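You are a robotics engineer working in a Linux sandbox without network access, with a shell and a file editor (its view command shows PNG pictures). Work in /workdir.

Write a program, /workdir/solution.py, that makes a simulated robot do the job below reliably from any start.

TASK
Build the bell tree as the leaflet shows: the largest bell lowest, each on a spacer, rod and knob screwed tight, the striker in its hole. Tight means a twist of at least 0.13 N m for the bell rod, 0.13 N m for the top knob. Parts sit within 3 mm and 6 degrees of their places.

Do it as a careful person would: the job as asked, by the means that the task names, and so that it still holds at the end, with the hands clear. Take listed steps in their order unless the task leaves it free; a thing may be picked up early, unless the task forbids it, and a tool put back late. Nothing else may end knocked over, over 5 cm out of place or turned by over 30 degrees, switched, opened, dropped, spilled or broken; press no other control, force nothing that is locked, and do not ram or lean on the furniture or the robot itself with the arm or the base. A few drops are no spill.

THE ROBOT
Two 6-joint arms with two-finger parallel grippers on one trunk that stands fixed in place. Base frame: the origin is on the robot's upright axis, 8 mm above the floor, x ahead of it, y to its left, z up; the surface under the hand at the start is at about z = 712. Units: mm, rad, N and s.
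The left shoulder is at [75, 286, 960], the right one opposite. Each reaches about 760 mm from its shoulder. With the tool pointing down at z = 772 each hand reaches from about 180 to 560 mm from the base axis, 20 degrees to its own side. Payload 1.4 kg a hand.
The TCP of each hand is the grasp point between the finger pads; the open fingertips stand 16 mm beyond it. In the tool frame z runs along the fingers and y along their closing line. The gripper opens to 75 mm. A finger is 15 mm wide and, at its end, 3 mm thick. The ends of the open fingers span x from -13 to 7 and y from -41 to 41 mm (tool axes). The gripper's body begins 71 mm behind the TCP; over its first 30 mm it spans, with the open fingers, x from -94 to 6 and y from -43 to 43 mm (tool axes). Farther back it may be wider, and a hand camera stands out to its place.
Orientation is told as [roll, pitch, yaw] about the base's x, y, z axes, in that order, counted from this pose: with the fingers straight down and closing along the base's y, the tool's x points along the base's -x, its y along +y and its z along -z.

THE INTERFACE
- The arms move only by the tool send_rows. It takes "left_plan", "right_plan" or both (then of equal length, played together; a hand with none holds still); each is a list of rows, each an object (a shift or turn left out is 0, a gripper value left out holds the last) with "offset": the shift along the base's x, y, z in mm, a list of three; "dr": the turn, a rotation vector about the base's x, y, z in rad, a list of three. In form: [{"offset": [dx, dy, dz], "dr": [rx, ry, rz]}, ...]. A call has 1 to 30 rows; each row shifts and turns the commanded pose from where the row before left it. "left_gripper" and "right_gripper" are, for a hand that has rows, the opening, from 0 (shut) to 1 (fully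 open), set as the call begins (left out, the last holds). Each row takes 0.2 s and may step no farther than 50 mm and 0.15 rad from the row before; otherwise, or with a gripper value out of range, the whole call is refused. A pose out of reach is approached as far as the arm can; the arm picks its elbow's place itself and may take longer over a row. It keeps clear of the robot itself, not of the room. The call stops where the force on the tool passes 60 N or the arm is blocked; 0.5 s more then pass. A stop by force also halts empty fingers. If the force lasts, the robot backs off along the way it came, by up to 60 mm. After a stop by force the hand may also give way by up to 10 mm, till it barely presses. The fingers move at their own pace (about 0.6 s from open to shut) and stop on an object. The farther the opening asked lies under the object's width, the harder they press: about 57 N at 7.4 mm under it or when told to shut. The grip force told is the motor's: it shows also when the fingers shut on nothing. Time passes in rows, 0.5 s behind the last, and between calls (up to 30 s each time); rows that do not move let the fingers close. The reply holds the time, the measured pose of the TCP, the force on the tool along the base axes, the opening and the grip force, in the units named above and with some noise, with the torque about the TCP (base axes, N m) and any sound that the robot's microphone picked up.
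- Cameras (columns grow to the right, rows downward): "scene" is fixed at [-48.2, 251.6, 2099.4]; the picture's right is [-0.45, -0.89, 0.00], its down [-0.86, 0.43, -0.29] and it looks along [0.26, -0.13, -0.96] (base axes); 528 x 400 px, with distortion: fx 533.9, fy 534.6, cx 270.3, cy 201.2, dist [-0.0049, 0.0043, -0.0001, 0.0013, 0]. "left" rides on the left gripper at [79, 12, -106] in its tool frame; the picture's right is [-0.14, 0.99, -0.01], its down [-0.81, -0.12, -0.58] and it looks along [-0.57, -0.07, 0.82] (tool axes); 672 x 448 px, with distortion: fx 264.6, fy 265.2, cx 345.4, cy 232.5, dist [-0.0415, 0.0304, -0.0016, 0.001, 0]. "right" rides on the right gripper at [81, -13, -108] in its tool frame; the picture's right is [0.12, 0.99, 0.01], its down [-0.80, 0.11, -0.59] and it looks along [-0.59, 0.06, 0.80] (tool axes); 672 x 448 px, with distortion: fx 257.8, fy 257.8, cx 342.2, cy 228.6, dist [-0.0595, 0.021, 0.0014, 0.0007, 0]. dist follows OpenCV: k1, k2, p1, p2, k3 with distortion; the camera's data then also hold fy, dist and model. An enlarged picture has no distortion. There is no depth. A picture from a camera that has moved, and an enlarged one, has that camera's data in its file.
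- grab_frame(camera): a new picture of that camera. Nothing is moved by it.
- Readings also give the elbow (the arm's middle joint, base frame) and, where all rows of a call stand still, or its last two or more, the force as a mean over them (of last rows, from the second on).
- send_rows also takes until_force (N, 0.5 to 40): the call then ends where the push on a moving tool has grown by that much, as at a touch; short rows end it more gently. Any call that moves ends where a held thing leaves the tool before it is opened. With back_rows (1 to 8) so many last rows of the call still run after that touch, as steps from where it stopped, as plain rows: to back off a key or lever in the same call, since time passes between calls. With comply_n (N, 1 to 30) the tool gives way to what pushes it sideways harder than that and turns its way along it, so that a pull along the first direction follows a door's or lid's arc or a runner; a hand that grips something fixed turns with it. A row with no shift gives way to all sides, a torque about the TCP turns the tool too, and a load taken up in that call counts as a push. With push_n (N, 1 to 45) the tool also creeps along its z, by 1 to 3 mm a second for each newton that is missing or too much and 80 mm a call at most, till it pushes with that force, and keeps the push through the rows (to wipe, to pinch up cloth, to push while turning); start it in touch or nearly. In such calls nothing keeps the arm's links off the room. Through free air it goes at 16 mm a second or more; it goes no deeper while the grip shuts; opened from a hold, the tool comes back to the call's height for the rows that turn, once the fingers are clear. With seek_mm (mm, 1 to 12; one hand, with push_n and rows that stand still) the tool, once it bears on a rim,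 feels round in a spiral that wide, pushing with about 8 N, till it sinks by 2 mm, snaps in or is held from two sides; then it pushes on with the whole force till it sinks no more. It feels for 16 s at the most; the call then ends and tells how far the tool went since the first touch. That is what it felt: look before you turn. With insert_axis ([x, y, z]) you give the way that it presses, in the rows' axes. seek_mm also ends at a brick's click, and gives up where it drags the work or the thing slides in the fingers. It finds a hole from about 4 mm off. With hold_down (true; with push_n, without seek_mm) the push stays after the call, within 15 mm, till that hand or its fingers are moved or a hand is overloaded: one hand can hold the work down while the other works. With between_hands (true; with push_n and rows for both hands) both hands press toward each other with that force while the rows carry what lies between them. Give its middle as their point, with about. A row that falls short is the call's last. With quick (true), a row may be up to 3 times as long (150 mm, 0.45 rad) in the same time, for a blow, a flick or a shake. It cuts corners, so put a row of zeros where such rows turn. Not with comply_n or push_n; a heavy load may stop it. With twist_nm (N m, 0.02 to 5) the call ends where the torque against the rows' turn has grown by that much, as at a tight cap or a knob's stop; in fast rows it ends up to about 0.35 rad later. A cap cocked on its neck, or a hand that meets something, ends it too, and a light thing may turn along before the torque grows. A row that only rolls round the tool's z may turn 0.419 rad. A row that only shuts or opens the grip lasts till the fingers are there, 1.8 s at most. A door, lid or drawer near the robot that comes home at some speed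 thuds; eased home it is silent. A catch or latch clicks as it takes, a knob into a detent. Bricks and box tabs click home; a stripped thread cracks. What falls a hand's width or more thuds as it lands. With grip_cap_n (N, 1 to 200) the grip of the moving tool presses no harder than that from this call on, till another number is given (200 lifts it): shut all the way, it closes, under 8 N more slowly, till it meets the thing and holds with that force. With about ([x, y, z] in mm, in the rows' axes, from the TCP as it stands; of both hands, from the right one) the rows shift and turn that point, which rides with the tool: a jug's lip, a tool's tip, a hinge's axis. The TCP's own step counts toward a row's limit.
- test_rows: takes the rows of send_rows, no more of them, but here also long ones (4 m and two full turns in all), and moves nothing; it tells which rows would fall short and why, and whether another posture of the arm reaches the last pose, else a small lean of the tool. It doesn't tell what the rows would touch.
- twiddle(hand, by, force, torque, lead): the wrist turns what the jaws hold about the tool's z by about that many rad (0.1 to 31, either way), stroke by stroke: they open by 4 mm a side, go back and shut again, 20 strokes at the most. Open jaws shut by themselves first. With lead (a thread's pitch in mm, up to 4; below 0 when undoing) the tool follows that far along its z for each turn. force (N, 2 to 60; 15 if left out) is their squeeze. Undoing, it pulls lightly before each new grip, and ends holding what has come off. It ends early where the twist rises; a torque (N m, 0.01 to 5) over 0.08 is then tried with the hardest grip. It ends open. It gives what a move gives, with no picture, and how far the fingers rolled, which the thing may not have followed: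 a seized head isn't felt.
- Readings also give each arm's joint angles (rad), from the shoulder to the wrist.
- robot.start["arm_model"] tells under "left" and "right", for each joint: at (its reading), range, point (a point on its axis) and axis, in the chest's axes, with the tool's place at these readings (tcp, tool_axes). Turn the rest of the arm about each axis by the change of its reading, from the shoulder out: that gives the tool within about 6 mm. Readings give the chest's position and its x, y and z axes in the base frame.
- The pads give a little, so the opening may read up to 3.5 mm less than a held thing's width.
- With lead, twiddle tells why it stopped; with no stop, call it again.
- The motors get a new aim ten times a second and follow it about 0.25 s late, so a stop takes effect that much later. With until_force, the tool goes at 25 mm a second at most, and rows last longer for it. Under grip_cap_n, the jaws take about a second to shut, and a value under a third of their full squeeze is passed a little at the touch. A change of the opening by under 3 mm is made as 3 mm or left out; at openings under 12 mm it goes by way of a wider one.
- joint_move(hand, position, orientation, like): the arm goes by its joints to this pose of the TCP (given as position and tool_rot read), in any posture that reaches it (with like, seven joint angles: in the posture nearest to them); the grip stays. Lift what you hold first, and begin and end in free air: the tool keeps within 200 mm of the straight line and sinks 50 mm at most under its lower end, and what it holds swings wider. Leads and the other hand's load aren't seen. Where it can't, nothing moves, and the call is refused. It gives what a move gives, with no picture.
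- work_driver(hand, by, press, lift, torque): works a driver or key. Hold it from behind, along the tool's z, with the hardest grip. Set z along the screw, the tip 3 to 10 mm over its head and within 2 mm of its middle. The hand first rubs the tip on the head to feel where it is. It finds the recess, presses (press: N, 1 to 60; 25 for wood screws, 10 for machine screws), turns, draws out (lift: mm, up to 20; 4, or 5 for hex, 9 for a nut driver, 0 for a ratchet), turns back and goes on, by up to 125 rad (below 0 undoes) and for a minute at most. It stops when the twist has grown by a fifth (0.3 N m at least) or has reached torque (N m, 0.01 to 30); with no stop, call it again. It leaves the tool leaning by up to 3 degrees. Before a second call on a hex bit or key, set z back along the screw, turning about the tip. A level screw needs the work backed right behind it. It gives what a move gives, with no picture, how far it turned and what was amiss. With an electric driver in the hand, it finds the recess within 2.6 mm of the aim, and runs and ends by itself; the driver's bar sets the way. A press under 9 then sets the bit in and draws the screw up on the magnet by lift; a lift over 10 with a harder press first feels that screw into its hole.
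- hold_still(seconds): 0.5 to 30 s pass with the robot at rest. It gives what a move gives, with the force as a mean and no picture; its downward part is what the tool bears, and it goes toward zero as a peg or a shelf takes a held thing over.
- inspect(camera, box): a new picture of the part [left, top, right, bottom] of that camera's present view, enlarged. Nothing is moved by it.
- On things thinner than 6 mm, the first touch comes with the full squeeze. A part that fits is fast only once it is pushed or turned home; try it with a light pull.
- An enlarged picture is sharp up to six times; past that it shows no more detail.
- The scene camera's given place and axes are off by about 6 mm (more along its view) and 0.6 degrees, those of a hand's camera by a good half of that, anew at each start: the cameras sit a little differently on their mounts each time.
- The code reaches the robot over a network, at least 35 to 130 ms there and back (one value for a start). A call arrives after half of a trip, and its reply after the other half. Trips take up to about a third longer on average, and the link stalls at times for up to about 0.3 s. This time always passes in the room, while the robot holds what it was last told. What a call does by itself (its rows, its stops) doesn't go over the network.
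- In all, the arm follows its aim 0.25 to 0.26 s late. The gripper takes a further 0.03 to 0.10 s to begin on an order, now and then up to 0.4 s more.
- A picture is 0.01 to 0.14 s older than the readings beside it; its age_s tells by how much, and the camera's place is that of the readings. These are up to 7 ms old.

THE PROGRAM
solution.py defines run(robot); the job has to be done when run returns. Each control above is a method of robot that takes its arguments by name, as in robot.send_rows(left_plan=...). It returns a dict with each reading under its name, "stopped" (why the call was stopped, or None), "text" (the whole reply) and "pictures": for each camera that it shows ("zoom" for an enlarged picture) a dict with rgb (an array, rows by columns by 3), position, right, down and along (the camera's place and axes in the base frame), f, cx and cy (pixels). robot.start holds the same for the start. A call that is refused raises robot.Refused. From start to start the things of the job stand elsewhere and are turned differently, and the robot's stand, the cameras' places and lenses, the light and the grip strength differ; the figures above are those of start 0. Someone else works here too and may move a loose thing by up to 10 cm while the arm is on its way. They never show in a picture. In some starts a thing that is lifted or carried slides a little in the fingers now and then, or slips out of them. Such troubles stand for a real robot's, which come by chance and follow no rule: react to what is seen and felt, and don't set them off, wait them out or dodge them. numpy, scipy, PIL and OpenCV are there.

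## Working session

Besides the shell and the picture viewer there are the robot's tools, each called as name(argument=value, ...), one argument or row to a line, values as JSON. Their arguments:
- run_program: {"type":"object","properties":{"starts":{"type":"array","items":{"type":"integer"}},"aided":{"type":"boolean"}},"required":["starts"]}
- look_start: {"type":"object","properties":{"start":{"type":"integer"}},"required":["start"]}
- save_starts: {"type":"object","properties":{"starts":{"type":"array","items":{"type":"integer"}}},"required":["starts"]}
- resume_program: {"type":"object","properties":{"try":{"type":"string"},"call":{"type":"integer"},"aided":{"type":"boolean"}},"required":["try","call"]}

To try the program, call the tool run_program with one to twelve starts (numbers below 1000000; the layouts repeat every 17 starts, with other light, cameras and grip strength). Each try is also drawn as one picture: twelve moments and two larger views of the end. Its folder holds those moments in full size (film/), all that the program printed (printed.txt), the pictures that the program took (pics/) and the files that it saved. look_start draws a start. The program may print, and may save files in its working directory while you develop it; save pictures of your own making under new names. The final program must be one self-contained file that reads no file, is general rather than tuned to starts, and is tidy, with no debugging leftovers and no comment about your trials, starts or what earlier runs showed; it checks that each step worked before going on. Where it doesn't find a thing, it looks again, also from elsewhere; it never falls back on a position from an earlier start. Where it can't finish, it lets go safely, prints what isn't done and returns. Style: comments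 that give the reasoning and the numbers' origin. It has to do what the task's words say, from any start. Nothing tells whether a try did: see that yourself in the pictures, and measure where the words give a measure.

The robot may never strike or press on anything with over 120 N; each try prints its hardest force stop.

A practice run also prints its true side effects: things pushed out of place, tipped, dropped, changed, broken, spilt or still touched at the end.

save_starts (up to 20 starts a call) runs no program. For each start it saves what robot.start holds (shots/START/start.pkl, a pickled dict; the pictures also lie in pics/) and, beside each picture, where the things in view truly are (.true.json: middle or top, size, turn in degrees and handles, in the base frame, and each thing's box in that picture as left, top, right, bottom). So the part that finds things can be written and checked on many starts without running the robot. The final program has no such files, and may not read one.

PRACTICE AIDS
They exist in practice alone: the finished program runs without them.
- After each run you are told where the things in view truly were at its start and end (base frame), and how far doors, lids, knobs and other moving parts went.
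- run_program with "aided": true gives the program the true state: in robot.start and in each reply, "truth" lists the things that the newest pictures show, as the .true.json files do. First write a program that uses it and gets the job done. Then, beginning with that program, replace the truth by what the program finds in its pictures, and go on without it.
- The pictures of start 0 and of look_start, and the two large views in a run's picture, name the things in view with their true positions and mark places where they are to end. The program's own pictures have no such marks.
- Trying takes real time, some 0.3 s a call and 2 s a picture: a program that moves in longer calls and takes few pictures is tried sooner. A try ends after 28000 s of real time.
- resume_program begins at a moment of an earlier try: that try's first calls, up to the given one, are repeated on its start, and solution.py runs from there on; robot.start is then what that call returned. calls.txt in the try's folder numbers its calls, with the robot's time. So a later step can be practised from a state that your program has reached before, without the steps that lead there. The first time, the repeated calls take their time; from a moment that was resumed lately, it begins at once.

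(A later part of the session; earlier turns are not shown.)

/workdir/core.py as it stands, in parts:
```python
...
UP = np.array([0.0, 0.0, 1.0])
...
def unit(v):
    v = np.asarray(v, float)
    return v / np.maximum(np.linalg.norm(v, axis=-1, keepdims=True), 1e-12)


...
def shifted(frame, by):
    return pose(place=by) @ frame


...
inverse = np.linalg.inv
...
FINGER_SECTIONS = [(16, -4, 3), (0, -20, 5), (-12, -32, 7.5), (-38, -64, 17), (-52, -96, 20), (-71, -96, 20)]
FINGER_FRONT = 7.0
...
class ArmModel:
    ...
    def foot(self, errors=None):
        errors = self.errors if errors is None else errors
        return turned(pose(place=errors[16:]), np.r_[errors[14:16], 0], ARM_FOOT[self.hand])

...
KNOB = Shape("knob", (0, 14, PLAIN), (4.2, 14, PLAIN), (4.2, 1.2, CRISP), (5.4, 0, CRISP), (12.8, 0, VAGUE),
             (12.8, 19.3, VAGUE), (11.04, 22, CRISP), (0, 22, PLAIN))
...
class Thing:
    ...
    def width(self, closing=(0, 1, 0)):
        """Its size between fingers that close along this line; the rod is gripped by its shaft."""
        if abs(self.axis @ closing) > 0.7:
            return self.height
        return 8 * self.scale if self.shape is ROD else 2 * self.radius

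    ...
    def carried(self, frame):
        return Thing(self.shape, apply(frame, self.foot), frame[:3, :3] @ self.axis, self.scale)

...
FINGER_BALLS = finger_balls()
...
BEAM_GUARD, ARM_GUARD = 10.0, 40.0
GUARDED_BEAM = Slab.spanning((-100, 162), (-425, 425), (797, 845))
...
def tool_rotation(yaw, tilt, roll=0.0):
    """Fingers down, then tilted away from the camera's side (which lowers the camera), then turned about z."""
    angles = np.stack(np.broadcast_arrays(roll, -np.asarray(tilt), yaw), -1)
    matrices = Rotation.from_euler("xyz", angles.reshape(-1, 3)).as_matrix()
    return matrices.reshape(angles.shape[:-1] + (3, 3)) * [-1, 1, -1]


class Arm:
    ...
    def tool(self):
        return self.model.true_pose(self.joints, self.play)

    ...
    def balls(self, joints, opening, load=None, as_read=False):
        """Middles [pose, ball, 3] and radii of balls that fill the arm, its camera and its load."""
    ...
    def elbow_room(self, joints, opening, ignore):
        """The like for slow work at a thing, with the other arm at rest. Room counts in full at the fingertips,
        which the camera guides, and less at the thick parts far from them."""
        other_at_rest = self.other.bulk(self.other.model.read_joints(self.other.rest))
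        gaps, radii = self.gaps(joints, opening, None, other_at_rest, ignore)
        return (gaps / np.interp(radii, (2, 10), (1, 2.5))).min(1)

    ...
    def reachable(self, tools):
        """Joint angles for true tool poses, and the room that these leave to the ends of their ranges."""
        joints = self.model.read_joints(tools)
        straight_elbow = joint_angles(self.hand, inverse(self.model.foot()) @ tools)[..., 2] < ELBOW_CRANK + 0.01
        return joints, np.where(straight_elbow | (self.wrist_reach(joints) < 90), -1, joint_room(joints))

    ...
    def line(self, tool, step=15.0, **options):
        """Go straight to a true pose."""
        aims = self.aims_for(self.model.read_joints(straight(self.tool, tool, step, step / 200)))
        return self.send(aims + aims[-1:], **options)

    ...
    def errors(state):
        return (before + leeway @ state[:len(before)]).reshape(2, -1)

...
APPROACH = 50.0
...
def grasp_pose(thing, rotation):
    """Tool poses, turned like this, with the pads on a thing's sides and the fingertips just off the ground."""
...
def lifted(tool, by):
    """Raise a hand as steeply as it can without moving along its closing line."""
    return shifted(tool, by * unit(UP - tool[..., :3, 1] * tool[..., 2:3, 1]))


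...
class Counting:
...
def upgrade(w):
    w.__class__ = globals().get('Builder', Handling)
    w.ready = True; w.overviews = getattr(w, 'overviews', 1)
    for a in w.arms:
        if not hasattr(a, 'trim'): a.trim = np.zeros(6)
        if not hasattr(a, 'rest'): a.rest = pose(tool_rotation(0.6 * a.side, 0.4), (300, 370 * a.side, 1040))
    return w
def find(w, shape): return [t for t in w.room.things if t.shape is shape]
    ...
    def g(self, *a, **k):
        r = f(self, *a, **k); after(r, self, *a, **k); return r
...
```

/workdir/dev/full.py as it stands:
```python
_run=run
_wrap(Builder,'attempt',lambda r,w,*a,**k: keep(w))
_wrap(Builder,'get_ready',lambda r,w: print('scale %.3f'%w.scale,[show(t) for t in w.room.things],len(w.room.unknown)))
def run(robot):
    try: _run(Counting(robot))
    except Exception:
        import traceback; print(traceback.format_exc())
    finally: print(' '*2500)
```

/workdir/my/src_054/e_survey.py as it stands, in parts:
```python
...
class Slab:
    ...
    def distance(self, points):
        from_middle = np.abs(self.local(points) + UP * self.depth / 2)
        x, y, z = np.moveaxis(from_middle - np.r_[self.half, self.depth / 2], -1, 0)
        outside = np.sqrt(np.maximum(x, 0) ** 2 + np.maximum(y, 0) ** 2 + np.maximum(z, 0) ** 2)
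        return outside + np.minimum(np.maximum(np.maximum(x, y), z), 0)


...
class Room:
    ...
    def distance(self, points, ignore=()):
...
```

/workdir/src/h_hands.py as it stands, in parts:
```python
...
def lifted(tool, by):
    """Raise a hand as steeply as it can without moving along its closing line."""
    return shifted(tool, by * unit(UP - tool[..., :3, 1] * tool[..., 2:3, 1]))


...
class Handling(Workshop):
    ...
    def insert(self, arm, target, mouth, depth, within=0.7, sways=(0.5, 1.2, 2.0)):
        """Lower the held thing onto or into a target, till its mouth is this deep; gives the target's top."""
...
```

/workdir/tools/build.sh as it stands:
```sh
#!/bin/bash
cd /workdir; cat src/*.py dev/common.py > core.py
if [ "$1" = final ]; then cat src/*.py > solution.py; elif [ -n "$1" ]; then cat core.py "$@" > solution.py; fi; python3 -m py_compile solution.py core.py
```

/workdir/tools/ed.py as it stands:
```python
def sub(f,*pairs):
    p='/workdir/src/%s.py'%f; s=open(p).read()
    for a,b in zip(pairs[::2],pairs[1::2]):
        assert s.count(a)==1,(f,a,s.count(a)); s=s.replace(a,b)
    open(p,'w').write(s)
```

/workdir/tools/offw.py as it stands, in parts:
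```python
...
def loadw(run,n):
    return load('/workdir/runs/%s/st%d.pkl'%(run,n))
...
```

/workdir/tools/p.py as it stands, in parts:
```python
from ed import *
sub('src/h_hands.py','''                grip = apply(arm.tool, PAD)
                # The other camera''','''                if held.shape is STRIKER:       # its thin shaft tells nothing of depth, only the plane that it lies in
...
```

```bash
cd /workdir && cat > tools/t_knob2.py <<'EOF'
from t_plan import *
for run,n in (('054_start136',591),('053_start119',655)):
    fs=sorted(int(f.split('st')[-1][:-4]) for f in glob.glob('/workdir/runs/%s/st*.pkl'%run)); n=max(k for k in fs if k<=n)
    w=upgrade(loadw(run,n)); th=find(w,KNOB)[0]; room=w.room
    base=np.arctan2(*th.axis[1::-1]); arm=w.arms[1]
    print(run, 'errors',arm.model.errors.round(2))
    for dy in (0,10,30):
      for tilt in np.radians((-45,-40,-35,-32,-30,-27,-25,-20)):
        tools=grasp_pose(th,tool_rotation(np.array([base+np.pi+np.radians(dy)]),tilt))
        load=th.carried(inverse(tools[0])); op=load.width()+7
        joints,rm=arm.reachable(np.array([lifted(tools,up) for up in (4,25,APPROACH)])); joints=joints.reshape(-1,6)
        mid,r=arm.balls(joints,op); ar=arm.balls(joints,op,as_read=True)[0]
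        d=lambda o,m: (o.distance(m)-r)
        f=lambda g:'%5.1f(b%d,u%d)'%(g.min(),g.min(0).argmin(),g.min(1).argmin())
        print('  dy',dy,'tilt %.0f'%np.degrees(tilt),'room %.2f'%rm.min(),'beam',f(d(room.beam,mid)),'guard',f(d(GUARDED_BEAM,ar)-BEAM_GUARD),'mat',f(d(room.mat,mid)),'table',f(d(room.table,mid)),'all %.1f'%arm.elbow_room(joints,op,[th]).min(), 'load',load.foot.round(1))
print(len(FINGER_BALLS), FINGER_SECTIONS, FINGER_FRONT)
EOF
python3 tools/t_knob2.py; grep -n "class Room" -A32 src/e_survey.py
```

```text
054_start136 errors [ 0.02  0.02 -0.01 -0.02 -0.02 -0.01 -0.   -0.   -0.03 -0.07 -0.   -0.   -0.    0.    0.01 -0.03 -0.37 -0.67  1.53]
  dy 0 tilt -45 room 0.36 beam  14.0(b23,u2) guard  -0.3(b23,u2) mat -21.6(b57,u0) table  -7.6(b57,u0) all -8.9 load [-9.2  0.   3. ]
  dy 0 tilt -40 room 0.44 beam  13.0(b27,u2) guard  -0.5(b23,u2) mat -13.0(b57,u0) table   1.0(b57,u0) all -5.3 load [-9.7  0.   4. ]
  dy 0 tilt -35 room 0.51 beam  11.4(b1,u0) guard  -0.6(b27,u2) mat  -4.3(b57,u0) table   9.1(b19,u0) all -1.8 load [-10.1   0.    5. ]
  dy 0 tilt -32 room 0.55 beam  10.6(b1,u0) guard  -1.0(b27,u2) mat   0.9(b57,u0) table   9.2(b19,u0) all -0.9 load [-10.3   0.    5.6]
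  dy 0 tilt -30 room 0.58 beam   8.8(b9,u0) guard  -1.3(b27,u2) mat   2.9(b84,u0) table   9.2(b19,u0) all -1.2 load [-10.4   0.    6. ]
  dy 0 tilt -27 room 0.61 beam   6.4(b9,u0) guard  -1.7(b27,u2) mat   4.4(b84,u0) table   9.3(b19,u0) all -1.5 load [-10.5   0.    6.5]
  dy 0 tilt -25 room 0.63 beam   3.8(b10,u0) guard  -1.9(b27,u2) mat   5.4(b84,u0) table   9.3(b19,u0) all -1.7 load [-10.5   0.    6.9]
  dy 0 tilt -20 room 0.68 beam  -1.1(b10,u0) guard  -2.3(b27,u2) mat   7.9(b84,u0) table   9.3(b19,u0) all -2.1 load [-10.6   0.    7.8]
  dy 10 tilt -45 room 0.16 beam  15.9(b23,u2) guard   1.2(b20,u2) mat -21.6(b57,u0) table  -7.6(b57,u0) all -8.9 load [-9.1 -1.7  3.2]
  dy 10 tilt -40 room 0.26 beam  15.6(b23,u2) guard   1.3(b23,u2) mat -13.0(b57,u0) table   1.0(b57,u0) all -5.3 load [-9.6 -1.7  4.1]
  dy 10 tilt -35 room 0.35 beam  11.9(b1,u0) guard   1.1(b23,u2) mat  -4.3(b57,u0) table   9.1(b19,u0) all -1.8 load [-10.   -1.7   5.1]
  dy 10 tilt -32 room 0.40 beam  10.6(b1,u0) guard   1.1(b23,u2) mat   0.9(b57,u0) table   9.2(b19,u0) all 0.4 load [-10.2  -1.7   5.7]
  dy 10 tilt -30 room 0.43 beam   9.4(b9,u0) guard   1.2(b23,u2) mat   3.2(b36,u0) table   9.2(b19,u0) all 1.1 load [-10.2  -1.7   6. ]
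  dy 10 tilt -27 room 0.48 beam   6.5(b9,u0) guard   1.0(b27,u2) mat   4.7(b36,u0) table   9.3(b19,u0) all 0.9 load [-10.3  -1.7   6.6]
  dy 10 tilt -25 room 0.51 beam   4.6(b10,u0) guard   0.8(b27,u2) mat   5.7(b36,u0) table   9.3(b19,u0) all 0.7 load [-10.4  -1.7   7. ]
  dy 10 tilt -20 room 0.58 beam  -1.1(b10,u0) guard   0.2(b27,u2) mat   8.2(b36,u0) table   9.3(b19,u0) all -0.5 load [-10.4  -1.7   7.8]
  dy 30 tilt -45 room -0.21 beam  11.8(b75,u2) guard  -3.3(b71,u2) mat -21.6(b57,u0) table  -7.6(b57,u0) all -8.9 load [-8.2 -5.   4. ]
  dy 30 tilt -40 room -0.06 beam  10.9(b75,u2) guard  -3.4(b71,u2) mat -13.0(b57,u0) table   1.0(b57,u0) all -5.3 load [-8.7 -5.   4.9]
  dy 30 tilt -35 room 0.07 beam  10.1(b75,u2) guard  -3.4(b75,u2) mat  -4.3(b57,u0) table   9.1(b19,u0) all -3.2 load [-9.  -5.   5.8]
  dy 30 tilt -32 room 0.14 beam   9.6(b75,u2) guard  -3.9(b75,u2) mat   0.9(b57,u0) table   9.2(b19,u0) all -3.5 load [-9.1 -5.   6.3]
  dy 30 tilt -30 room 0.19 beam   9.3(b80,u2) guard  -4.1(b75,u2) mat   2.6(b36,u0) table   9.2(b19,u0) all -3.7 load [-9.2 -5.   6.6]
  dy 30 tilt -27 room 0.26 beam   7.2(b9,u0) guard  -4.5(b75,u2) mat   4.1(b36,u0) table   9.3(b19,u0) all -4.0 load [-9.3 -5.   7.1]
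  dy 30 tilt -25 room 0.30 beam   5.9(b9,u0) guard  -4.7(b75,u2) mat   5.1(b36,u0) table   9.3(b19,u0) all -4.2 load [-9.3 -5.   7.5]
  dy 30 tilt -20 room 0.41 beam  -1.0(b10,u0) guard  -5.0(b75,u2) mat   7.2(b31,u0) table   9.3(b19,u0) all -4.5 load [-9.3 -5.   8.2]
053_start119 errors [ 0.03  0.02 -0.02 -0.02 -0.01 -0.01 -0.   -0.01 -0.01 -0.06 -0.    0.   -0.    0.    0.01 -0.02 -0.17 -0.92  0.07]
  dy 0 tilt -45 room 0.31 beam  18.4(b20,u2) guard   5.8(b20,u2) mat -20.6(b57,u0) table  -6.6(b57,u0) all -8.5 load [-9.2  0.   3. ]
  dy 0 tilt -40 room 0.40 beam  18.3(b23,u2) guard   6.0(b20,u2) mat -11.9(b57,u0) table   2.1(b57,u0) all -4.9 load [-9.7  0.   4. ]
  dy 0 tilt -35 room 0.47 beam  10.6(b1,u0) guard   6.2(b23,u2) mat  -3.3(b57,u0) table  10.2(b19,u0) all -1.3 load [-10.1   0.    5. ]
  dy 0 tilt -32 room 0.51 beam   8.0(b1,u0) guard   6.1(b23,u2) mat   1.9(b79,u0) table  10.2(b19,u0) all 0.8 load [-10.3   0.    5.6]
  dy 0 tilt -30 room 0.54 beam   7.3(b1,u0) guard   6.1(b23,u2) mat   2.4(b79,u0) table  10.2(b19,u0) all 2.2 load [-10.4   0.    6. ]
  dy 0 tilt -27 room 0.58 beam   5.9(b1,u0) guard   6.0(b23,u2) mat   3.3(b79,u0) table  10.3(b19,u0) all 2.6 load [-10.5   0.    6.5]
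  dy 0 tilt -25 room 0.60 beam   4.1(b9,u0) guard   6.0(b23,u2) mat   3.9(b79,u0) table  10.3(b19,u0) all 1.8 load [-10.5   0.    6.9]
  dy 0 tilt -20 room 0.65 beam  -1.5(b10,u0) guard   5.6(b27,u2) mat   5.5(b79,u0) table  10.4(b19,u0) all -0.7 load [-10.6   0.    7.8]
  dy 10 tilt -45 room 0.12 beam  20.4(b68,u2) guard   7.5(b16,u2) mat -20.6(b57,u0) table  -6.6(b57,u0) all -8.5 load [-9.1 -1.7  3.1]
  dy 10 tilt -40 room 0.22 beam  20.4(b68,u2) guard   8.1(b16,u2) mat -11.9(b57,u0) table   2.1(b57,u0) all -4.9 load [-9.6 -1.7  4.1]
  dy 10 tilt -35 room 0.32 beam  11.9(b1,u0) guard   8.4(b20,u2) mat  -3.3(b57,u0) table  10.2(b19,u0) all -1.3 load [-10.   -1.7   5.1]
  dy 10 tilt -32 room 0.37 beam   8.4(b1,u0) guard   8.6(b20,u2) mat   1.9(b57,u0) table  10.2(b19,u0) all 0.8 load [-10.2  -1.7   5.7]
  dy 10 tilt -30 room 0.40 beam   7.3(b1,u0) guard   8.7(b20,u2) mat   2.5(b31,u0) table  10.2(b19,u0) all 2.2 load [-10.2  -1.7   6. ]
  dy 10 tilt -27 room 0.45 beam   5.9(b1,u0) guard   8.6(b23,u2) mat   3.4(b31,u0) table  10.3(b19,u0) all 2.6 load [-10.3  -1.7   6.6]
  dy 10 tilt -25 room 0.48 beam   4.4(b9,u0) guard   8.6(b23,u2) mat   4.0(b31,u0) table  10.3(b19,u0) all 1.9 load [-10.4  -1.7   7. ]
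  dy 10 tilt -20 room 0.56 beam  -0.8(b10,u0) guard   8.6(b23,u2) mat   5.6(b31,u0) table  10.4(b19,u0) all -0.4 load [-10.4  -1.7   7.8]
  dy 30 tilt -45 room -0.27 beam  16.2(b71,u2) guard   3.6(b68,u2) mat -20.6(b57,u0) table  -6.6(b57,u0) all -8.5 load [-8.2 -5.   4. ]
  dy 30 tilt -40 room -0.10 beam  15.8(b71,u2) guard   3.6(b68,u2) mat -11.9(b57,u0) table   2.1(b57,u0) all -4.9 load [-8.7 -5.   4.9]
  dy 30 tilt -35 room 0.04 beam  14.2(b5,u0) guard   3.6(b71,u2) mat  -3.3(b57,u0) table  10.2(b19,u0) all -1.3 load [-9.  -5.   5.8]
  dy 30 tilt -32 room 0.11 beam  10.1(b5,u0) guard   3.5(b71,u2) mat   0.6(b31,u0) table  10.2(b19,u0) all 0.6 load [-9.1 -5.   6.3]
  dy 30 tilt -30 room 0.16 beam   8.2(b1,u0) guard   3.4(b71,u2) mat   1.4(b31,u0) table  10.2(b19,u0) all 1.2 load [-9.2 -5.   6.6]
  dy 30 tilt -27 room 0.23 beam   5.9(b1,u0) guard   3.4(b71,u2) mat   2.5(b31,u0) table  10.3(b19,u0) all 2.2 load [-9.3 -5.   7.1]
  dy 30 tilt -25 room 0.28 beam   4.7(b1,u0) guard   3.4(b71,u2) mat   3.2(b31,u0) table  10.3(b19,u0) all 2.0 load [-9.3 -5.   7.5]
  dy 30 tilt -20 room 0.38 beam   1.0(b1,u0) guard   2.7(b75,u2) mat   4.7(b26,u0) table  10.4(b19,u0) all 0.4 load [-9.3 -5.   8.2]
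48 [(16, -4, 3), (0, -20, 5), (-12, -32, 7.5), (-38, -64, 17), (-52, -96, 20), (-71, -96, 20)] 7.0
39:class Room:
40-    """All that the arms have to keep off."""
41-
42-    NEAR = 70.0     # distances beyond this are of no interest
43-
44-    def __init__(self):
45-        self.know_nothing()
46-
47-    def know_nothing(self):
48-        """Until the table has been seen, the arms stay above all that may stand there and well within the walls."""
49-        self.unknown = [Slab.spanning((380, 900), (-900, 900), (0, 965)),
50-                        Slab.spanning((0, 900), (-900, 900), (0, 860))]
51-        self.walls = [Slab.spanning((-500, 900), ys, (0, 2000)) for ys in ((-900, -485), (620, 900))]
52-        self.table = self.mat = self.base = self.battens = self.leaflet = None
53-        self.beam, self.things = BEAM, []
54-
55-    def distance(self, points, ignore=()):
56-        gaps = np.full(len(points), self.NEAR)
57-        for slab in (self.beam, *ON_BEAM, self.table, self.mat, self.base, self.battens, self.leaflet,
58-                     *self.walls, *self.unknown):
59-            if slab is not None and slab not in ignore:
60-                gaps = np.minimum(gaps, slab.distance(points))
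61-        things = [thing for thing in self.things if thing not in ignore]
62-        for thing, apart in zip(things, cdist(np.reshape([thing.middle for thing in things], (-1, 3)), points)):
63-            near = np.nonzero(apart < np.hypot(thing.radius, thing.height / 2) + gaps)[0]
64-            if len(near):
65-                gaps[near] = np.minimum(gaps[near], thing.distance(points[near]))
66-        return gaps
67-
68-
69-# ------------------------------------------------------- survey of the table
70-# Each picture is sorted by colour into mat, table and things. A spot holds a thing if nearly all the pictures that
71-# show it agree, which drops the leaflet's drawings, the floor and the arms.
```

```bash
cd /workdir && grep -n "^BEAM\|^ON_BEAM\|^UP\|^def shifted" -A2 src/*.py | head -20; python3 - <<'EOF'
import sys; sys.path.insert(0,'tools')
from ed import sub
sub('src/h_hands.py','''    """Raise a hand as steeply as it can without moving along its closing line."""
    return shifted(tool, by * unit(UP - tool[..., :3, 1] * tool[..., 2:3, 1]))
''','''    """Raise a hand as steeply as it can without moving along its closing line. Close to the beam, whose front is at
    x = 162, it slants away."""
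    way = UP + np.multiply.outer(np.interp(tool[..., 0, 3], (180, 197), (0.35, 0)), [1, 0, 0])
    closing = tool[..., :3, 1]
    return shifted(tool, by * unit(way - closing * np.sum(closing * way, -1, keepdims=True)))
''')
EOF
python3 tools/t_knob.py 2>&1 | grep -v " -20 -35\| 20 -35"
```

```text
src/a_geom.py:21:UP = np.array([0.0, 0.0, 1.0])
src/a_geom.py-22-HANDS = ("left", "right")
src/a_geom.py-23-
--
src/a_geom.py:69:def shifted(frame, by):
src/a_geom.py-70-    return pose(place=by) @ frame
src/a_geom.py-71-
--
src/e_survey.py:34:BEAM = Slab.spanning((-100, 162), (-425, 425), (797, 865))
src/e_survey.py:35:ON_BEAM = [Slab.spanning((-75, -5), (-35, 35), (865, 2000)),
src/e_survey.py-36-           *(Slab(pose(place=foot), (42, 42)) for foot in ARM_FOOT.values())]
src/e_survey.py-37-
--
src/f_arm.py:26:BEAM_GUARD, ARM_GUARD = 10.0, 40.0
src/f_arm.py-27-GUARDED_BEAM = Slab.spanning((-100, 162), (-425, 425), (797, 845))
src/f_arm.py-28-ROW_SHIFT, ROW_TURN = 45.0, 0.14    # a little under the limits of a row
--
src/i_build.py:13:UPRIGHT = np.radians(1.3)   # leaning less than this, the striker's middle is within 3 mm of its hole's axis
src/i_build.py-14-SWING = np.linspace(-1.3, 1.3, 53)      # angles through which a hand may swing round a thread
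src/i_build.py-15-
054_start136 591 knob 0.67 [182.8, 41.9, 725.4] 88.9 axis [-0.99  0.16  0.02] mid [172.36  43.51 725.64] beyond mat 33.911704171825164 mat top 728.5029536011002 beam [72.64] unknown 0
 beam frame [ 28.99   0.93 865.  ] [131. 425.] [0.   0.   1.72]
 mat yaw [ 0.    0.   -2.58]
   right 2 yaw 341 -10 -35:-2.6
   right 2 yaw 351 0 -35:-1.8 -30:-1.2 -25:-1.7 -20:-2.1 -15:-2.9
   right 2 yaw 361 10 -35:-1.8 -30:1.1 -25:0.7 -20:-0.5 -15:-2.9
053_start119 655 knob 0.71 [190.2, 40.5, 726.9] 89.1 axis [-0.99  0.13  0.01] mid [179.76  41.95 727.01] beyond mat 25.607958030540175 mat top 728.904020695866 beam [73.1] unknown 1
 beam frame [ 28.98   1.08 865.  ] [131. 425.] [0.   0.   2.01]
 mat yaw [ 0.    0.   -2.49]
   left 2 yaw 342 -10 -35:-1.3 -30:-0.8 -25:-2.1
   left 2 yaw 352 0 -30:-1.2 -25:0.5 -20:-0.6 -15:-2.7
   left 2 yaw 362 10 -25:-0.7 -20:-0.6 -15:-2.7
   left 2 yaw 372 20 -25:-0.5 -20:-0.6 -15:-2.7
   right 2 yaw 342 -10 -35:-1.3 -30:1.3 -25:1.8 -20:-0.8 -15:-2.0
   right 2 yaw 352 0 -35:-1.3 -30:2.2 -25:1.8 -20:-0.7 -15:-2.0
   right 2 yaw 362 10 -35:-1.3 -30:2.2 -25:1.9 -20:-0.4 -15:-2.0Traceback (most recent call last):
  File "<stdin>", line 3, in <module>
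  File "/workdir/tools/ed.py", line 2, in sub
    p='/workdir/src/%s.py'%f; s=open(p).read()
                                ~~~~^^^
FileNotFoundError: [Errno 2] No such file or directory: '/workdir/src/src/h_hands.py.py'
```

```bash
cd /workdir && python3 - <<'EOF'
import sys; sys.path.insert(0,'tools')
from ed import sub
sub('h_hands','''    """Raise a hand as steeply as it can without moving along its closing line."""
    return shifted(tool, by * unit(UP - tool[..., :3, 1] * tool[..., 2:3, 1]))
''','''    """Raise a hand as steeply as it can without moving along its closing line. Close to the beam, whose front is at
    x = 162, it slants away."""
    way = UP + np.multiply.outer(np.interp(tool[..., 0, 3], (180, 197), (0.35, 0)), [1, 0, 0])
    closing = tool[..., :3, 1]
    return shifted(tool, by * unit(way - closing * np.sum(closing * way, -1, keepdims=True)))
''')
EOF
python3 tools/t_knob.py 2>&1 | grep -v " -20 -35\| 20 -35"
```

```text
054_start136 591 knob 0.67 [182.8, 41.9, 725.4] 88.9 axis [-0.99  0.16  0.02] mid [172.36  43.51 725.64] beyond mat 33.911704171825164 mat top 728.5029536011002 beam [72.64] unknown 0
 beam frame [ 28.99   0.93 865.  ] [131. 425.] [0.   0.   1.72]
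 mat yaw [ 0.    0.   -2.58]
   left 2 yaw 341 -10 -35:-1.8 -30:1.7 -25:1.7 -20:-0.3 -15:-2.8
   left 2 yaw 351 0 -30:-1.8 -25:1.7 -20:-0.3 -15:-2.1
   left 2 yaw 361 10 -25:-1.5 -20:-0.7 -15:-2.1
   left 2 yaw 371 20 -25:-0.0 -20:-1.1 -15:-2.1
   right 2 yaw 341 -10 -35:-1.8 -30:1.7 -25:1.7 -20:-0.6 -15:-2.9
   right 2 yaw 351 0 -35:-1.8 -30:1.7 -25:2.0 -20:-0.6 -15:-2.8
   right 2 yaw 361 10 -35:-1.8 -30:1.7 -25:2.4 -20:-0.6 -15:-2.7
053_start119 655 knob 0.71 [190.2, 40.5, 726.9] 89.1 axis [-0.99  0.13  0.01] mid [179.76  41.95 727.01] beyond mat 25.607958030540175 mat top 728.904020695866 beam [73.1] unknown 1
 beam frame [ 28.98   1.08 865.  ] [131. 425.] [0.   0.   2.01]
 mat yaw [ 0.    0.   -2.49]
   left 2 yaw 342 -10 -35:-1.4 -30:1.1 -25:0.7 -20:-0.7 -15:-2.7
   left 2 yaw 352 0 -25:0.2 -20:-0.7 -15:-2.7
   left 2 yaw 362 10 -20:-0.7 -15:-2.7
   left 2 yaw 372 20 -25:-1.6 -20:-0.7 -15:-2.7
   right 2 yaw 332 -20 -30:0.9 -25:1.7 -20:-0.7 -15:-2.0
   right 2 yaw 342 -10 -30:1.1 -25:1.7 -20:-0.6 -15:-2.0
   right 2 yaw 352 0 -35:-1.4 -30:1.6 -25:1.8 -20:-0.5 -15:-2.1
   right 2 yaw 362 10 -35:-1.4 -30:1.6 -25:1.9 -20:-0.1 -15:-2.1
```

```bash
cd /workdir && awk 'length>120 {print FILENAME": "FNR}' src/*.py; tools/build.sh final; python3 -m pyflakes solution.py 2>&1 | head; rm -rf my/src_057; cp -r src my/src_057; tools/build.sh dev/full.py; cat tools/sum.sh; nproc
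```

```text
python3.13: No module named pyflakes
#!/bin/bash
cd /workdir; date
for d in runs/$1_start*; do echo "== $d"; grep "== state" $d/printed.txt | sed -n '1p;2p;16,20p' | tr '\n' ' '; echo; echo "wiggles $(grep -c wiggle $d/printed.txt) aligns $(grep -c aligned $d/printed.txt) None $(grep -c None $d/printed.txt)"; grep -n "Trying\|Giving\|built\|cleared\|Error\|striker [TF]\|stood\| put \|^   #\|-> \|look False\|seated False" $d/printed.txt | grep -v "thud" | cut -c1-190; done
2
```

run_program(
  starts=[148,153,154,156,163,174],
)

```text
start 148: the program ran to its end; ended at 1638 s after 795 calls; force stops 0; side effects: none; picture: runs/057_start148/film.png
truly, at the start (base frame, mm): wooden spacer middle [448.0, -247.0, 741.0], turned -27.0 degrees; red banded bell middle [364.0, 378.0, 741.0], turned -83.0 degrees; wooden spacer middle [384.0, -35.0, 741.0], turned -108.0 degrees; orange banded bell middle [262.0, 177.0, 741.0], turned -122.0 degrees; wooden spacer middle [343.0, -125.0, 741.0], turned 112.0 degrees; yellow banded bell middle [357.0, 537.0, 728.0], turned 155.0 degrees; wooden spacer middle [340.0, -40.0, 741.0], turned -157.0 degrees; green banded bell middle [192.0, 284.0, 737.0], turned -38.0 degrees; wooden spacer middle [309.0, -228.0, 741.0], turned 53.0 degrees; teal banded bell middle [499.0, 185.0, 741.0], turned 2.0 degrees; wooden spacer middle [253.0, -40.0, 741.0], turned 15.0 degrees; blue banded bell middle [316.0, 458.0, 741.0], turned -83.0 degrees; wooden spacer middle [505.0, -93.0, 741.0], turned -17.0 degrees; purple banded bell middle [464.0, 221.0, 741.0], turned -103.0 degrees; bell striker middle [515.0, -171.0, 798.0], turned -83.0 degrees; bell rod middle [481.0, -28.0, 828.0], turned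 -129.0 degrees
truly, at the end (base frame, mm): wooden spacer middle [423.0, 107.0, 899.0], turned 35.0 degrees; red banded bell middle [424.0, 107.0, 789.0], turned -122.0 degrees; wooden spacer middle [423.0, 107.0, 876.0], turned -101.0 degrees; orange banded bell middle [423.0, 107.0, 812.0], turned -62.0 degrees; wooden spacer middle [423.0, 107.0, 853.0], turned 127.0 degrees; yellow banded bell middle [423.0, 106.0, 835.0], turned 57.0 degrees; wooden spacer middle [424.0, 107.0, 831.0], turned -156.0 degrees; green banded bell middle [424.0, 107.0, 858.0], turned -52.0 degrees; wooden spacer middle [424.0, 107.0, 808.0], turned 39.0 degrees; teal banded bell middle [423.0, 107.0, 880.0], turned -6.0 degrees; wooden spacer middle [424.0, 106.0, 785.0], turned -8.0 degrees; blue banded bell middle [423.0, 106.0, 903.0], turned -151.0 degrees; wooden spacer middle [423.0, 107.0, 921.0], turned 6.0 degrees; purple banded bell middle [423.0, 106.0, 926.0], turned -73.0 degrees; bell striker middle [431.0, 36.0, 802.0], turned -9.0 degrees; bell rod middle [424.0, 107.0, 851.0], turned 165.0 degrees

start 153: the program ran to its end; ended at 2066 s after 988 calls; force stops 0; side effects: none; picture: runs/057_start153/film.png
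truly, at the start (base frame, mm): wooden spacer middle [400.0, -337.0, 735.0], turned 26.0 degrees; red banded bell middle [398.0, 272.0, 735.0], turned -94.0 degrees; wooden spacer middle [464.0, -205.0, 735.0], turned 94.0 degrees; orange banded bell middle [227.0, 220.0, 735.0], turned 5.0 degrees; wooden spacer middle [271.0, -290.0, 735.0], turned 55.0 degrees; yellow banded bell middle [501.0, 424.0, 721.0], turned 139.0 degrees; wooden spacer middle [219.0, -346.0, 735.0], turned -160.0 degrees; green banded bell middle [240.0, 70.0, 735.0], turned 165.0 degrees; wooden spacer middle [490.0, -86.0, 735.0], turned 108.0 degrees; teal banded bell middle [560.0, 137.0, 721.0], turned -21.0 degrees; wooden spacer middle [302.0, -205.0, 735.0], turned -177.0 degrees; blue banded bell middle [385.0, 422.0, 728.0], turned -179.0 degrees; wooden spacer middle [294.0, -90.0, 735.0], turned -145.0 degrees; purple banded bell middle [571.0, 371.0, 721.0], turned 101.0 degrees; bell striker middle [445.0, -297.0, 792.0], turned -94.0 degrees; bell rod middle [447.0, -147.0, 822.0], turned -145.0 degrees
truly, at the end (base frame, mm): red banded bell middle [406.0, -6.0, 783.0], turned -110.0 degrees; wooden spacer middle [407.0, -5.0, 870.0], turned 122.0 degrees; orange banded bell middle [406.0, -5.0, 806.0], turned -85.0 degrees; wooden spacer middle [406.0, -6.0, 779.0], turned 25.0 degrees; yellow banded bell middle [407.0, -6.0, 829.0], turned 35.0 degrees; green banded bell middle [407.0, -5.0, 852.0], turned -121.0 degrees; wooden spacer middle [407.0, -6.0, 893.0], turned 134.0 degrees; teal banded bell middle [407.0, -5.0, 874.0], turned -44.0 degrees; blue banded bell middle [407.0, -6.0, 897.0], turned 109.0 degrees; purple banded bell middle [407.0, -6.0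, 920.0], turned 50.0 degrees; bell striker middle [400.0, -78.0, 796.0], turned -18.0 degrees; bell rod middle [407.0, -6.0, 845.0], turned -45.0 degrees; top knob middle [407.0, -6.0, 941.0], turned 32.0 degrees

start 154: the program ran to its end; ended at 1697 s after 820 calls; force stops 0; side effects: none; picture: runs/057_start154/film.png
truly, at the start (base frame, mm): wooden spacer middle [344.0, -176.0, 733.0], turned -25.0 degrees; red banded bell middle [353.0, 400.0, 732.0], turned -84.0 degrees; wooden spacer middle [350.0, -262.0, 733.0], turned 52.0 degrees; orange banded bell middle [215.0, 142.0, 732.0], turned -12.0 degrees; wooden spacer middle [305.0, -3.0, 733.0], turned 106.0 degrees; yellow banded bell middle [419.0, 488.0, 732.0], turned -84.0 degrees; wooden spacer middle [378.0, -23.0, 733.0], turned 122.0 degrees; green banded bell middle [202.0, 248.0, 732.0], turned 107.0 degrees; wooden spacer middle [509.0, -9.0, 733.0], turned 50.0 degrees; teal banded bell middle [551.0, 103.0, 719.0], turned -35.0 degrees; wooden spacer middle [306.0, -117.0, 733.0], turned 142.0 degrees; blue banded bell middle [273.0, 538.0, 726.0], turned -92.0 degrees; wooden spacer middle [458.0, -183.0, 733.0], turned -120.0 degrees; purple banded bell middle [428.0, 560.0, 719.0], turned 59.0 degrees; bell striker middle [500.0, -140.0, 789.0], turned -84.0 degrees; bell rod middle [474.0, -7.0, 818.0], turned 53.0 degrees
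truly, at the end (base frame, mm): wooden spacer middle [411.0, 133.0, 820.0], turned 2.0 degrees; red banded bell middle [412.0, 133.0, 780.0], turned -122.0 degrees; wooden spacer middle [411.0, 133.0, 843.0], turned 96.0 degrees; orange banded bell middle [411.0, 134.0, 802.0], turned -113.0 degrees; wooden spacer middle [411.0, 133.0, 776.0], turned 126.0 degrees; yellow banded bell middle [411.0, 133.0, 825.0], turned -144.0 degrees; wooden spacer middle [410.0, 133.0, 865.0], turned 135.0 degrees; green banded bell middle [411.0, 133.0, 847.0], turned -49.0 degrees; wooden spacer middle [411.0, 134.0, 910.0], turned 49.0 degrees; teal banded bell middle [411.0, 134.0, 870.0], turned -34.0 degrees; wooden spacer middle [411.0, 133.0, 798.0], turned 165.0 degrees; blue banded bell middle [411.0, 134.0, 892.0], turned -174.0 degrees; wooden spacer middle [411.0, 133.0, 888.0], turned -94.0 degrees; purple banded bell middle [411.0, 134.0, 914.0], turned -53.0 degrees; bell striker middle [417.0, 62.0, 793.0], turned -10.0 degrees; bell rod middle [411.0, 133.0, 840.0], turned -96.0 degrees

start 156: the program ran to its end; ended at 1698 s after 870 calls; force stops 0; side effects: none; picture: runs/057_start156/film.png
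truly, at the start (base frame, mm): wooden spacer middle [235.0, -64.0, 751.0], turned 19.0 degrees; red banded bell middle [389.0, 445.0, 747.0], turned -129.0 degrees; wooden spacer middle [441.0, -358.0, 751.0], turned -137.0 degrees; orange banded bell middle [248.0, 138.0, 750.0], turned -137.0 degrees; wooden spacer middle [509.0, -231.0, 751.0], turned -162.0 degrees; yellow banded bell middle [573.0, 430.0, 744.0], turned 83.0 degrees; wooden spacer middle [577.0, -170.0, 734.0], turned -91.0 degrees; green banded bell middle [344.0, -35.0, 750.0], turned -90.0 degrees; wooden spacer middle [454.0, -133.0, 751.0], turned 66.0 degrees; teal banded bell middle [416.0, 122.0, 750.0], turned 122.0 degrees; wooden spacer middle [295.0, -124.0, 751.0], turned 77.0 degrees; blue banded bell middle [394.0, 387.0, 750.0], turned -93.0 degrees; wooden spacer middle [235.0, -137.0, 751.0], turned 61.0 degrees; purple banded bell middle [579.0, 160.0, 742.0], turned -168.0 degrees; bell striker middle [486.0, -298.0, 810.0], turned -93.0 degrees; bell rod middle [493.0, -185.0, 841.0], turned -12.0 degrees
truly, at the end (base frame, mm): red banded bell middle [442.0, 5.0, 801.0], turned 151.0 degrees; wooden spacer middle [442.0, 5.0, 868.0], turned -94.0 degrees; orange banded bell middle [442.0, 5.0, 825.0], turned -86.0 degrees; wooden spacer middle [442.0, 5.0, 915.0], turned -124.0 degrees; yellow banded bell middle [442.0, 4.0, 848.0], turned 14.0 degrees; wooden spacer middle [442.0, 5.0, 939.0], turned 10.0 degrees; green banded bell middle [442.0, 4.0, 872.0], turned -91.0 degrees; wooden spacer middle [442.0, 5.0, 892.0], turned 81.0 degrees; teal banded bell middle [442.0, 5.0, 896.0], turned 145.0 degrees; wooden spacer middle [442.0, 5.0, 844.0], turned 61.0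 degrees; blue banded bell middle [442.0, 5.0, 920.0], turned -148.0 degrees; purple banded bell middle [442.0, 5.0, 943.0], turned 158.0 degrees; bell striker middle [437.0, -70.0, 814.0], turned -5.0 degrees; bell rod middle [442.0, 5.0, 865.0], turned -15.0 degrees; top knob middle [442.0, 5.0, 966.0], turned 21.0 degrees

start 163: the program ran to its end; ended at 1626 s after 777 calls; force stops 0; side effects: none; picture: runs/057_start163/film.png
truly, at the start (base frame, mm): wooden spacer middle [222.0, -92.0, 745.0], turned -146.0 degrees; red banded bell middle [356.0, 527.0, 731.0], turned 179.0 degrees; wooden spacer middle [345.0, -221.0, 745.0], turned -72.0 degrees; orange banded bell middle [230.0, 126.0, 744.0], turned 5.0 degrees; wooden spacer middle [516.0, -18.0, 745.0], turned 49.0 degrees; yellow banded bell middle [544.0, 425.0, 731.0], turned 167.0 degrees; wooden spacer middle [432.0, -219.0, 745.0], turned -40.0 degrees; green banded bell middle [187.0, 331.0, 740.0], turned 82.0 degrees; wooden spacer middle [504.0, 22.0, 745.0], turned -125.0 degrees; teal banded bell middle [543.0, 133.0, 731.0], turned -4.0 degrees; wooden spacer middle [456.0, -149.0, 745.0], turned -79.0 degrees; blue banded bell middle [327.0, 206.0, 744.0], turned 84.0 degrees; wooden spacer middle [276.0, -310.0, 745.0], turned -52.0 degrees; purple banded bell middle [537.0, 335.0, 731.0], turned 60.0 degrees; bell striker middle [486.0, -195.0, 802.0], turned -87.0 degrees; bell rod middle [477.0, -43.0, 832.0], turned -150.0 degrees
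truly, at the end (base frame, mm): wooden spacer middle [412.0, 90.0, 789.0], turned 135.0 degrees; red banded bell middle [413.0, 90.0, 793.0], turned 81.0 degrees; wooden spacer middle [413.0, 90.0, 834.0], turned -60.0 degrees; orange banded bell middle [412.0, 90.0, 816.0], turned 71.0 degrees; wooden spacer middle [413.0, 89.0, 925.0], turned 73.0 degrees; yellow banded bell middle [413.0, 89.0, 839.0], turned 122.0 degrees; wooden spacer middle [413.0, 90.0, 857.0], turned -5.0 degrees; green banded bell middle [413.0, 89.0, 861.0], turned 55.0 degrees; wooden spacer middle [413.0, 90.0, 903.0], turned -147.0 degrees; teal banded bell middle [413.0, 90.0, 884.0], turned -12.0 degrees; wooden spacer middle [413.0, 90.0, 880.0], turned 16.0 degrees; blue banded bell middle [413.0, 89.0, 907.0], turned 77.0 degrees; wooden spacer middle [413.0, 90.0, 812.0], turned 61.0 degrees; purple banded bell middle [413.0, 89.0, 930.0], turned 29.0 degrees; bell striker middle [416.0, 18.0, 806.0], turned -13.0 degrees; bell rod middle [412.0, 90.0, 855.0], turned 141.0 degrees

start 174: the program ran to its end; ended at 1912 s after 949 calls; force stops 0; side effects: none; picture: runs/057_start174/film.png
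truly, at the start (base frame, mm): wooden spacer middle [420.0, -241.0, 734.0], turned -180.0 degrees; red banded bell middle [385.0, 282.0, 734.0], turned -89.0 degrees; wooden spacer middle [554.0, -130.0, 718.0], turned 81.0 degrees; orange banded bell middle [311.0, 155.0, 734.0], turned -89.0 degrees; wooden spacer middle [234.0, -324.0, 734.0], turned -140.0 degrees; yellow banded bell middle [459.0, 365.0, 734.0], turned -89.0 degrees; wooden spacer middle [239.0, -102.0, 734.0], turned 49.0 degrees; green banded bell middle [243.0, 31.0, 734.0], turned 51.0 degrees; wooden spacer middle [272.0, -198.0, 734.0], turned -41.0 degrees; teal banded bell middle [558.0, 222.0, 720.0], turned -119.0 degrees; wooden spacer middle [371.0, -362.0, 734.0], turned -157.0 degrees; blue banded bell middle [236.0, 189.0, 734.0], turned 18.0 degrees; wooden spacer middle [410.0, -369.0, 734.0], turned -161.0 degrees; purple banded bell middle [499.0, 98.0, 734.0], turned -18.0 degrees; bell striker middle [488.0, -283.0, 792.0], turned -89.0 degrees; bell rod middle [469.0, -132.0, 821.0], turned -94.0 degrees
truly, at the end (base frame, mm): wooden spacer middle [421.0, 5.0, 893.0], turned -152.0 degrees; red banded bell middle [421.0, 4.0, 783.0], turned -125.0 degrees; wooden spacer middle [421.0, 4.0, 916.0], turned -160.0 degrees; orange banded bell middle [421.0, 4.0, 806.0], turned -102.0 degrees; wooden spacer middle [421.0, 4.0, 801.0], turned -65.0 degrees; yellow banded bell middle [421.0, 4.0, 829.0], turned -133.0 degrees; green banded bell middle [421.0, 5.0, 852.0], turned 111.0 degrees; wooden spacer middle [420.0, 4.0, 824.0], turned -70.0 degrees; teal banded bell middle [421.0, 4.0, 874.0], turned -148.0 degrees; wooden spacer middle [421.0, 4.0, 847.0],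 turned -105.0 degrees; blue banded bell middle [421.0, 4.0, 897.0], turned -35.0 degrees; wooden spacer middle [421.0, 4.0, 870.0], turned -117.0 degrees; purple banded bell middle [421.0, 4.0, 920.0], turned -32.0 degrees; bell striker middle [421.0, -67.0, 796.0], turned 1.0 degrees; bell rod middle [421.0, 4.0, 845.0], turned 136.0 degrees; top knob middle [421.0, 4.0, 942.0], turned -171.0 degrees
```

```bash
cd /workdir && tools/sum.sh 057
```

```text
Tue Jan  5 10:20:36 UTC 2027
== runs/057_start148
== state 155 t 337 == state 240 t 753 == state 657 t 1530 == state 724 t 2222 == state 794 t 2447 
wiggles 0 aligns 17 None 1
11: -0.01/1.1 -0.01 0.02 0.02 0.01 0.02 0.03 -0.02 -0.02 -0.00 0.01 -0.02 -0.01 0.05 0.04 0.06 0.08 0.07 -> False
12: 0.04/1.0 0.24/1.1 0.02/0.2 0.14/0.9 0.35/1.2 -0.00/0.2 -> True
75:#452 put green  0.00 [382.8, 285.9, 737.2] 0.0
139: -0.01/1.2 0.02 0.03 0.02 0.06 0.01 0.01 0.00 -0.00 -0.04 0.01 0.03 0.02 0.01 -0.03 0.05 0.04 0.42 -0.00/0.2 -> True
142:#729 striker True strike 0.70 [523.5, -159.3, 736.1] 4.9 f183
149: 1.5 1.1 1.2 0.4 =0.3#789 stood strike 0.73 [438.4, 41.1, 740.5] 0.3 f198
150:#794 striker True strike 0.78 [434.6, 42.0, 739.9] 0.6 f199
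152:The bell tree is built: rod and knob are tight, and the striker stands in its hole.
== runs/057_start153
== state 165 t 405 == state 251 t 757 == state 781 t 1686 == state 867 t 3115 == state 987 t 3788 
wiggles 2 aligns 21 None 0
10: 0.06/1.2 0.02 -0.02 0.01 0.06 -0.00 0.02 -0.00 0.06 0.13 -0.00/0.2 -> True
11: 0.03/1.2 0.01 0.01 0.04 0.03 0.01 0.03 0.03 -0.03 0.63 0.02/0.2 -> True
29:   #313 stopped in row 7 (left hand): the held thing left the tool; the commanded pose is now the measured one
30:Trying again: the red bell has slipped out of the fingers.
31:   seated False 0.09 [ 0.73 -1.4  -4.36] 2.7 f44
130:#721 put spacer 0.00 [329.3, 139.3, 731.7] 0.0
150:#796 put knob 0.00 [356.2, 227.6, 743.9] 90.0
158: 0.03/1.2 0.04 0.04 0.05 0.05 0.04 0.07 0.04 0.03 0.02 -0.02 0.01 0.01 0.06 0.03 -0.02 0.06 0.04 0.42 -0.01/0.2 -> True
161:#873 striker True strike 0.72 [449.1, -282.7, 731.5] 4.7 f212
168: 1.7 0.8 0.2 =3.9 4.0 0.4 =4.2 4.2 0.1 =1.9 0.8 0.9 0.7 0.7 0.4 =0.5#982 stood strike 0.74 [402.5, -67.9, 733.7] 0.5 f238
169:#987 striker True strike 0.75 [401.1, -68.2, 734.4] 0.4 f239
171:The bell tree is built: rod and knob are tight, and the striker stands in its hole.
== runs/057_start154
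== state 149 t 330 == state 269 t 801 == state 663 t 1609 == state 721 t 2192 == state 819 t 2541 
wiggles 5 aligns 18 None 0
14: 0.04/1.2 0.02 0.01 0.03 0.03 0.03 0.03 0.05 -0.01 -0.03 0.06 0.04 0.04 -0.01 0.00 0.07 0.14 -0.02/0.2 -> True
15: 0.12/1.1 0.20/1.4 0.19/1.2 0.07 0.20/1.3 0.00 0.17/1.4 0.28/1.2 -0.02/0.2 -> True
77:#485 put green  0.00 [438.5, -49.1, 724.3] 0.0
137: -0.02/1.2 -0.01 0.02 0.04 -0.01 0.05 0.01 0.03 0.03 0.05 0.00 0.02 -0.00 0.00 0.04 0.36 -0.01/0.2 -> True
140:#726 striker True strike 0.68 [494.6, -124.9, 721.7] 5.1 f163
147: 1.5 0.6 =2.4 3.2 0.6 =1.5 1.3 0.8 0.5 =0.7#813 stood strike 0.71 [411.0, 72.8, 727.0] 0.7 f183
148:#819 striker True strike 0.75 [409.5, 74.8, 728.2] 0.5 f184
150:The bell tree is built: rod and knob are tight, and the striker stands in its hole.
== runs/057_start156
== state 158 t 381 == state 233 t 688 == state 685 t 1853 == state 751 t 2675 == state 869 t 3289 
wiggles 0 aligns 17 None 5
9: -0.03/1.2 0.05 0.06 0.06 0.00 0.05 0.03 0.04 0.03 0.01 0.01 0.03 0.01 0.00 0.33 0.01/0.2 -> True
10: 0.45/1.2 0.02/0.2 -> True
110:#585 put spacer 0.00 [307.2, -240.8, 750.9] 90.0
135: 0.00/1.1 -0.04 0.04 0.04 0.07 0.04 0.09 0.04 0.02 0.04 0.01 0.06 0.06 0.07 0.03 0.12 0.72 0.02/0.2 -> True
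138:#757 striker True strike 0.76 [491.1, -286.9, 742.1] 4.6 f184
145: 1.0 1.2 0.8 0.6 =2.1 4.3 1.0 0.5 =2.1 1.9 1.2 0.1 =0.3#864 stood strike 0.76 [439.4, -62.9, 744.7] 0.3 f207
146:#869 striker True strike 0.71 [439.3, -64.2, 746.7] 0.3 f208
148:The bell tree is built: rod and knob are tight, and the striker stands in its hole.
== runs/057_start163
== state 158 t 343 == state 240 t 698 == state 640 t 1437 == state 702 t 2610 == state 776 t 3029 
wiggles 1 aligns 21 None 0
10: -0.02/1.2 0.00 0.05 0.01 0.00 0.03 0.08 0.03 -0.01 0.09 0.01 -0.02 0.03 0.04 0.02 -0.02 0.00 -> False
11: 0.44/1.2 0.04/0.2 -> True
27:  look False red be 0.77 [363.5, 527.2, 724.4] 0.1 f35
64:  look False yellow 0.82 [551.1, 423.4, 724.2] 0.3 f79
81:#492 put green  0.00 [385.4, 262.6, 736.1] 0.0
139: -0.02/1.2 0.03 0.03 0.01 0.02 -0.01 -0.01 0.01 0.03 0.01 0.03 0.01 0.02 0.02 0.01 0.04 0.04 0.46 0.03/0.2 -> True
142:#707 striker True strike 0.70 [486.0, -193.4, 733.5] 5.0 f158
149: 1.0 1.6 1.3 0.6 =0.3#771 stood strike 0.75 [420.2, 17.0, 738.6] 0.3 f173
150:#776 striker True strike 0.69 [419.8, 17.4, 737.8] 0.5 f174
152:The bell tree is built: rod and knob are tight, and the striker stands in its hole.
== runs/057_start174
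== state 152 t 278 == state 307 t 751 == state 805 t 1586 == state 859 t 2247 == state 948 t 2619 
wiggles 2 aligns 18 None 0
11: 0.03/1.2 0.13 -0.05/0.2 -> True
12: -0.02/1.2 0.02 0.03 0.05 0.05 -0.00 0.05 0.03 0.06 0.05 0.04 -> False
13:Trying again: the rod does not come tight.
14: 0.02/1.2 0.01 0.03 0.16 0.31 0.03/0.2 -> True
41:  look False orange 0.86 [306.7, 163.7, 727.5] 0.1 f45
42:Trying again: the orange bell is no longer where it was.
43:   seated False 0.13 [-2.49  2.08 -3.87] 1.3 f46
117:#746 put spacer 0.00 [334.2, -337.2, 735.3] 90.0
139: 0.03/1.2 0.02 0.07 0.06 0.03 0.05 0.00 0.01 0.00 0.07 0.07 0.01 0.03 0.02 0.09 0.66 -0.01/0.2 -> True
142:#864 striker True strike 0.80 [492.2, -266.3, 723.5] 5.4 f161
150: 2.6 0.8 0.6 =4.4 3.5 0.2 =2.1 2.4 0.4 =0.3#943 stood strike 0.71 [424.3, -55.2, 728.8] 0.3 f181
151:#948 striker True strike 0.76 [422.9, -55.3, 729.3] 0.4 f182
153:The bell tree is built: rod and knob are tight, and the striker stands in its hole.
```

```bash
cd /workdir && ls runs/057_start148/film/; sed -n 24,40p runs/057_start153/printed.txt | cut -c1-200; sed -n 124,134p runs/057_start153/printed.txt | cut -c1-200; python3 -c "
from PIL import Image
print(Image.open('runs/057_start148/film.png').size)"
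```

```text
00_0s.png
01_38s.png
02_90s.png
03_141s.png
04_241s.png
05_369s.png
06_589s.png
07_810s.png
08_1002s.png
09_1177s.png
10_1453s.png
11_1638s.png
   in [ -0.2    0.06 -11.09]
   seated True 0.52 [ 1.54  5.02 -2.01] 0.8 f41
== state 304 t 835
#304 grip red be 0.91 [388.7, 283.2, 732.6] 0.3 left merit 5.0 tilt 50 open 68
  look True red be 0.65 [390.3, 283.3, 730.2] 0.8 f43
   #313 stopped in row 7 (left hand): the held thing left the tool; the commanded pose is now the measured one
Trying again: the red bell has slipped out of the fingers.
   seated False 0.09 [ 0.73 -1.4  -4.36] 2.7 f44
#390 grip red be 0.91 [386.9, 282.6, 731.8] 0.3 left merit 4.6 tilt 45 open 68
  held -2.2 [ 7.57  0.   16.23]
    r 0.84 0.70 [ 0.7 -0.4 29.9] 0.9    l 0.58 0.64 [ 1.5 -2.  29.6] 0.2 f50
   aligned [ 0.33 -0.94 30.17] top [-0.09  1.   -2.02]
   in [ -0.48  -0.54 -10.47]
   seated True 0.86 [-0.15  1.38  1.03] 0.8 f51
== state 412 t 993
#412 grip spacer 0.87 [295.1, -82.0, 732.1] 0.9 right merit 4.9 tilt 50 open 27
  look True spacer 0.63 [296.2, -80.6, 728.9] 1.4 f53
   aligned [ 0.6  -1.31 29.23] top [-0.24  1.57 -1.36]
   in [-0.43 -0.45 -8.93]
   seated True 0.86 [-0.34  0.68  0.81] 1.3 f173
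== state 703 t 1514
#703 grip spacer 0.88 [226.6, -339.0, 732.0] 0.6 right merit 3.2 tilt 15 open 27
  held -1.5 [-3.46  0.   20.65]
#721 put spacer 0.00 [329.3, 139.3, 731.7] 0.0
#721 grip spacer 0.00 [329.3, 139.3, 731.7] 0.0 left merit 5.0 tilt 30 open 27
  held -1.2 [ 9.49  0.   22.02]
    r 0.77 0.68 [ 1.4 -4.9 14.8] 2.8    l 0.73 0.65 [ 1.7 -3.6 14.5] 0.5 f181
    r 0.77 0.69 [-1.2 -1.  13. ] 2.3    l 0.76 0.68 [-0.7  0.  12.4] 0.1 f185
(1280, 1000)
```

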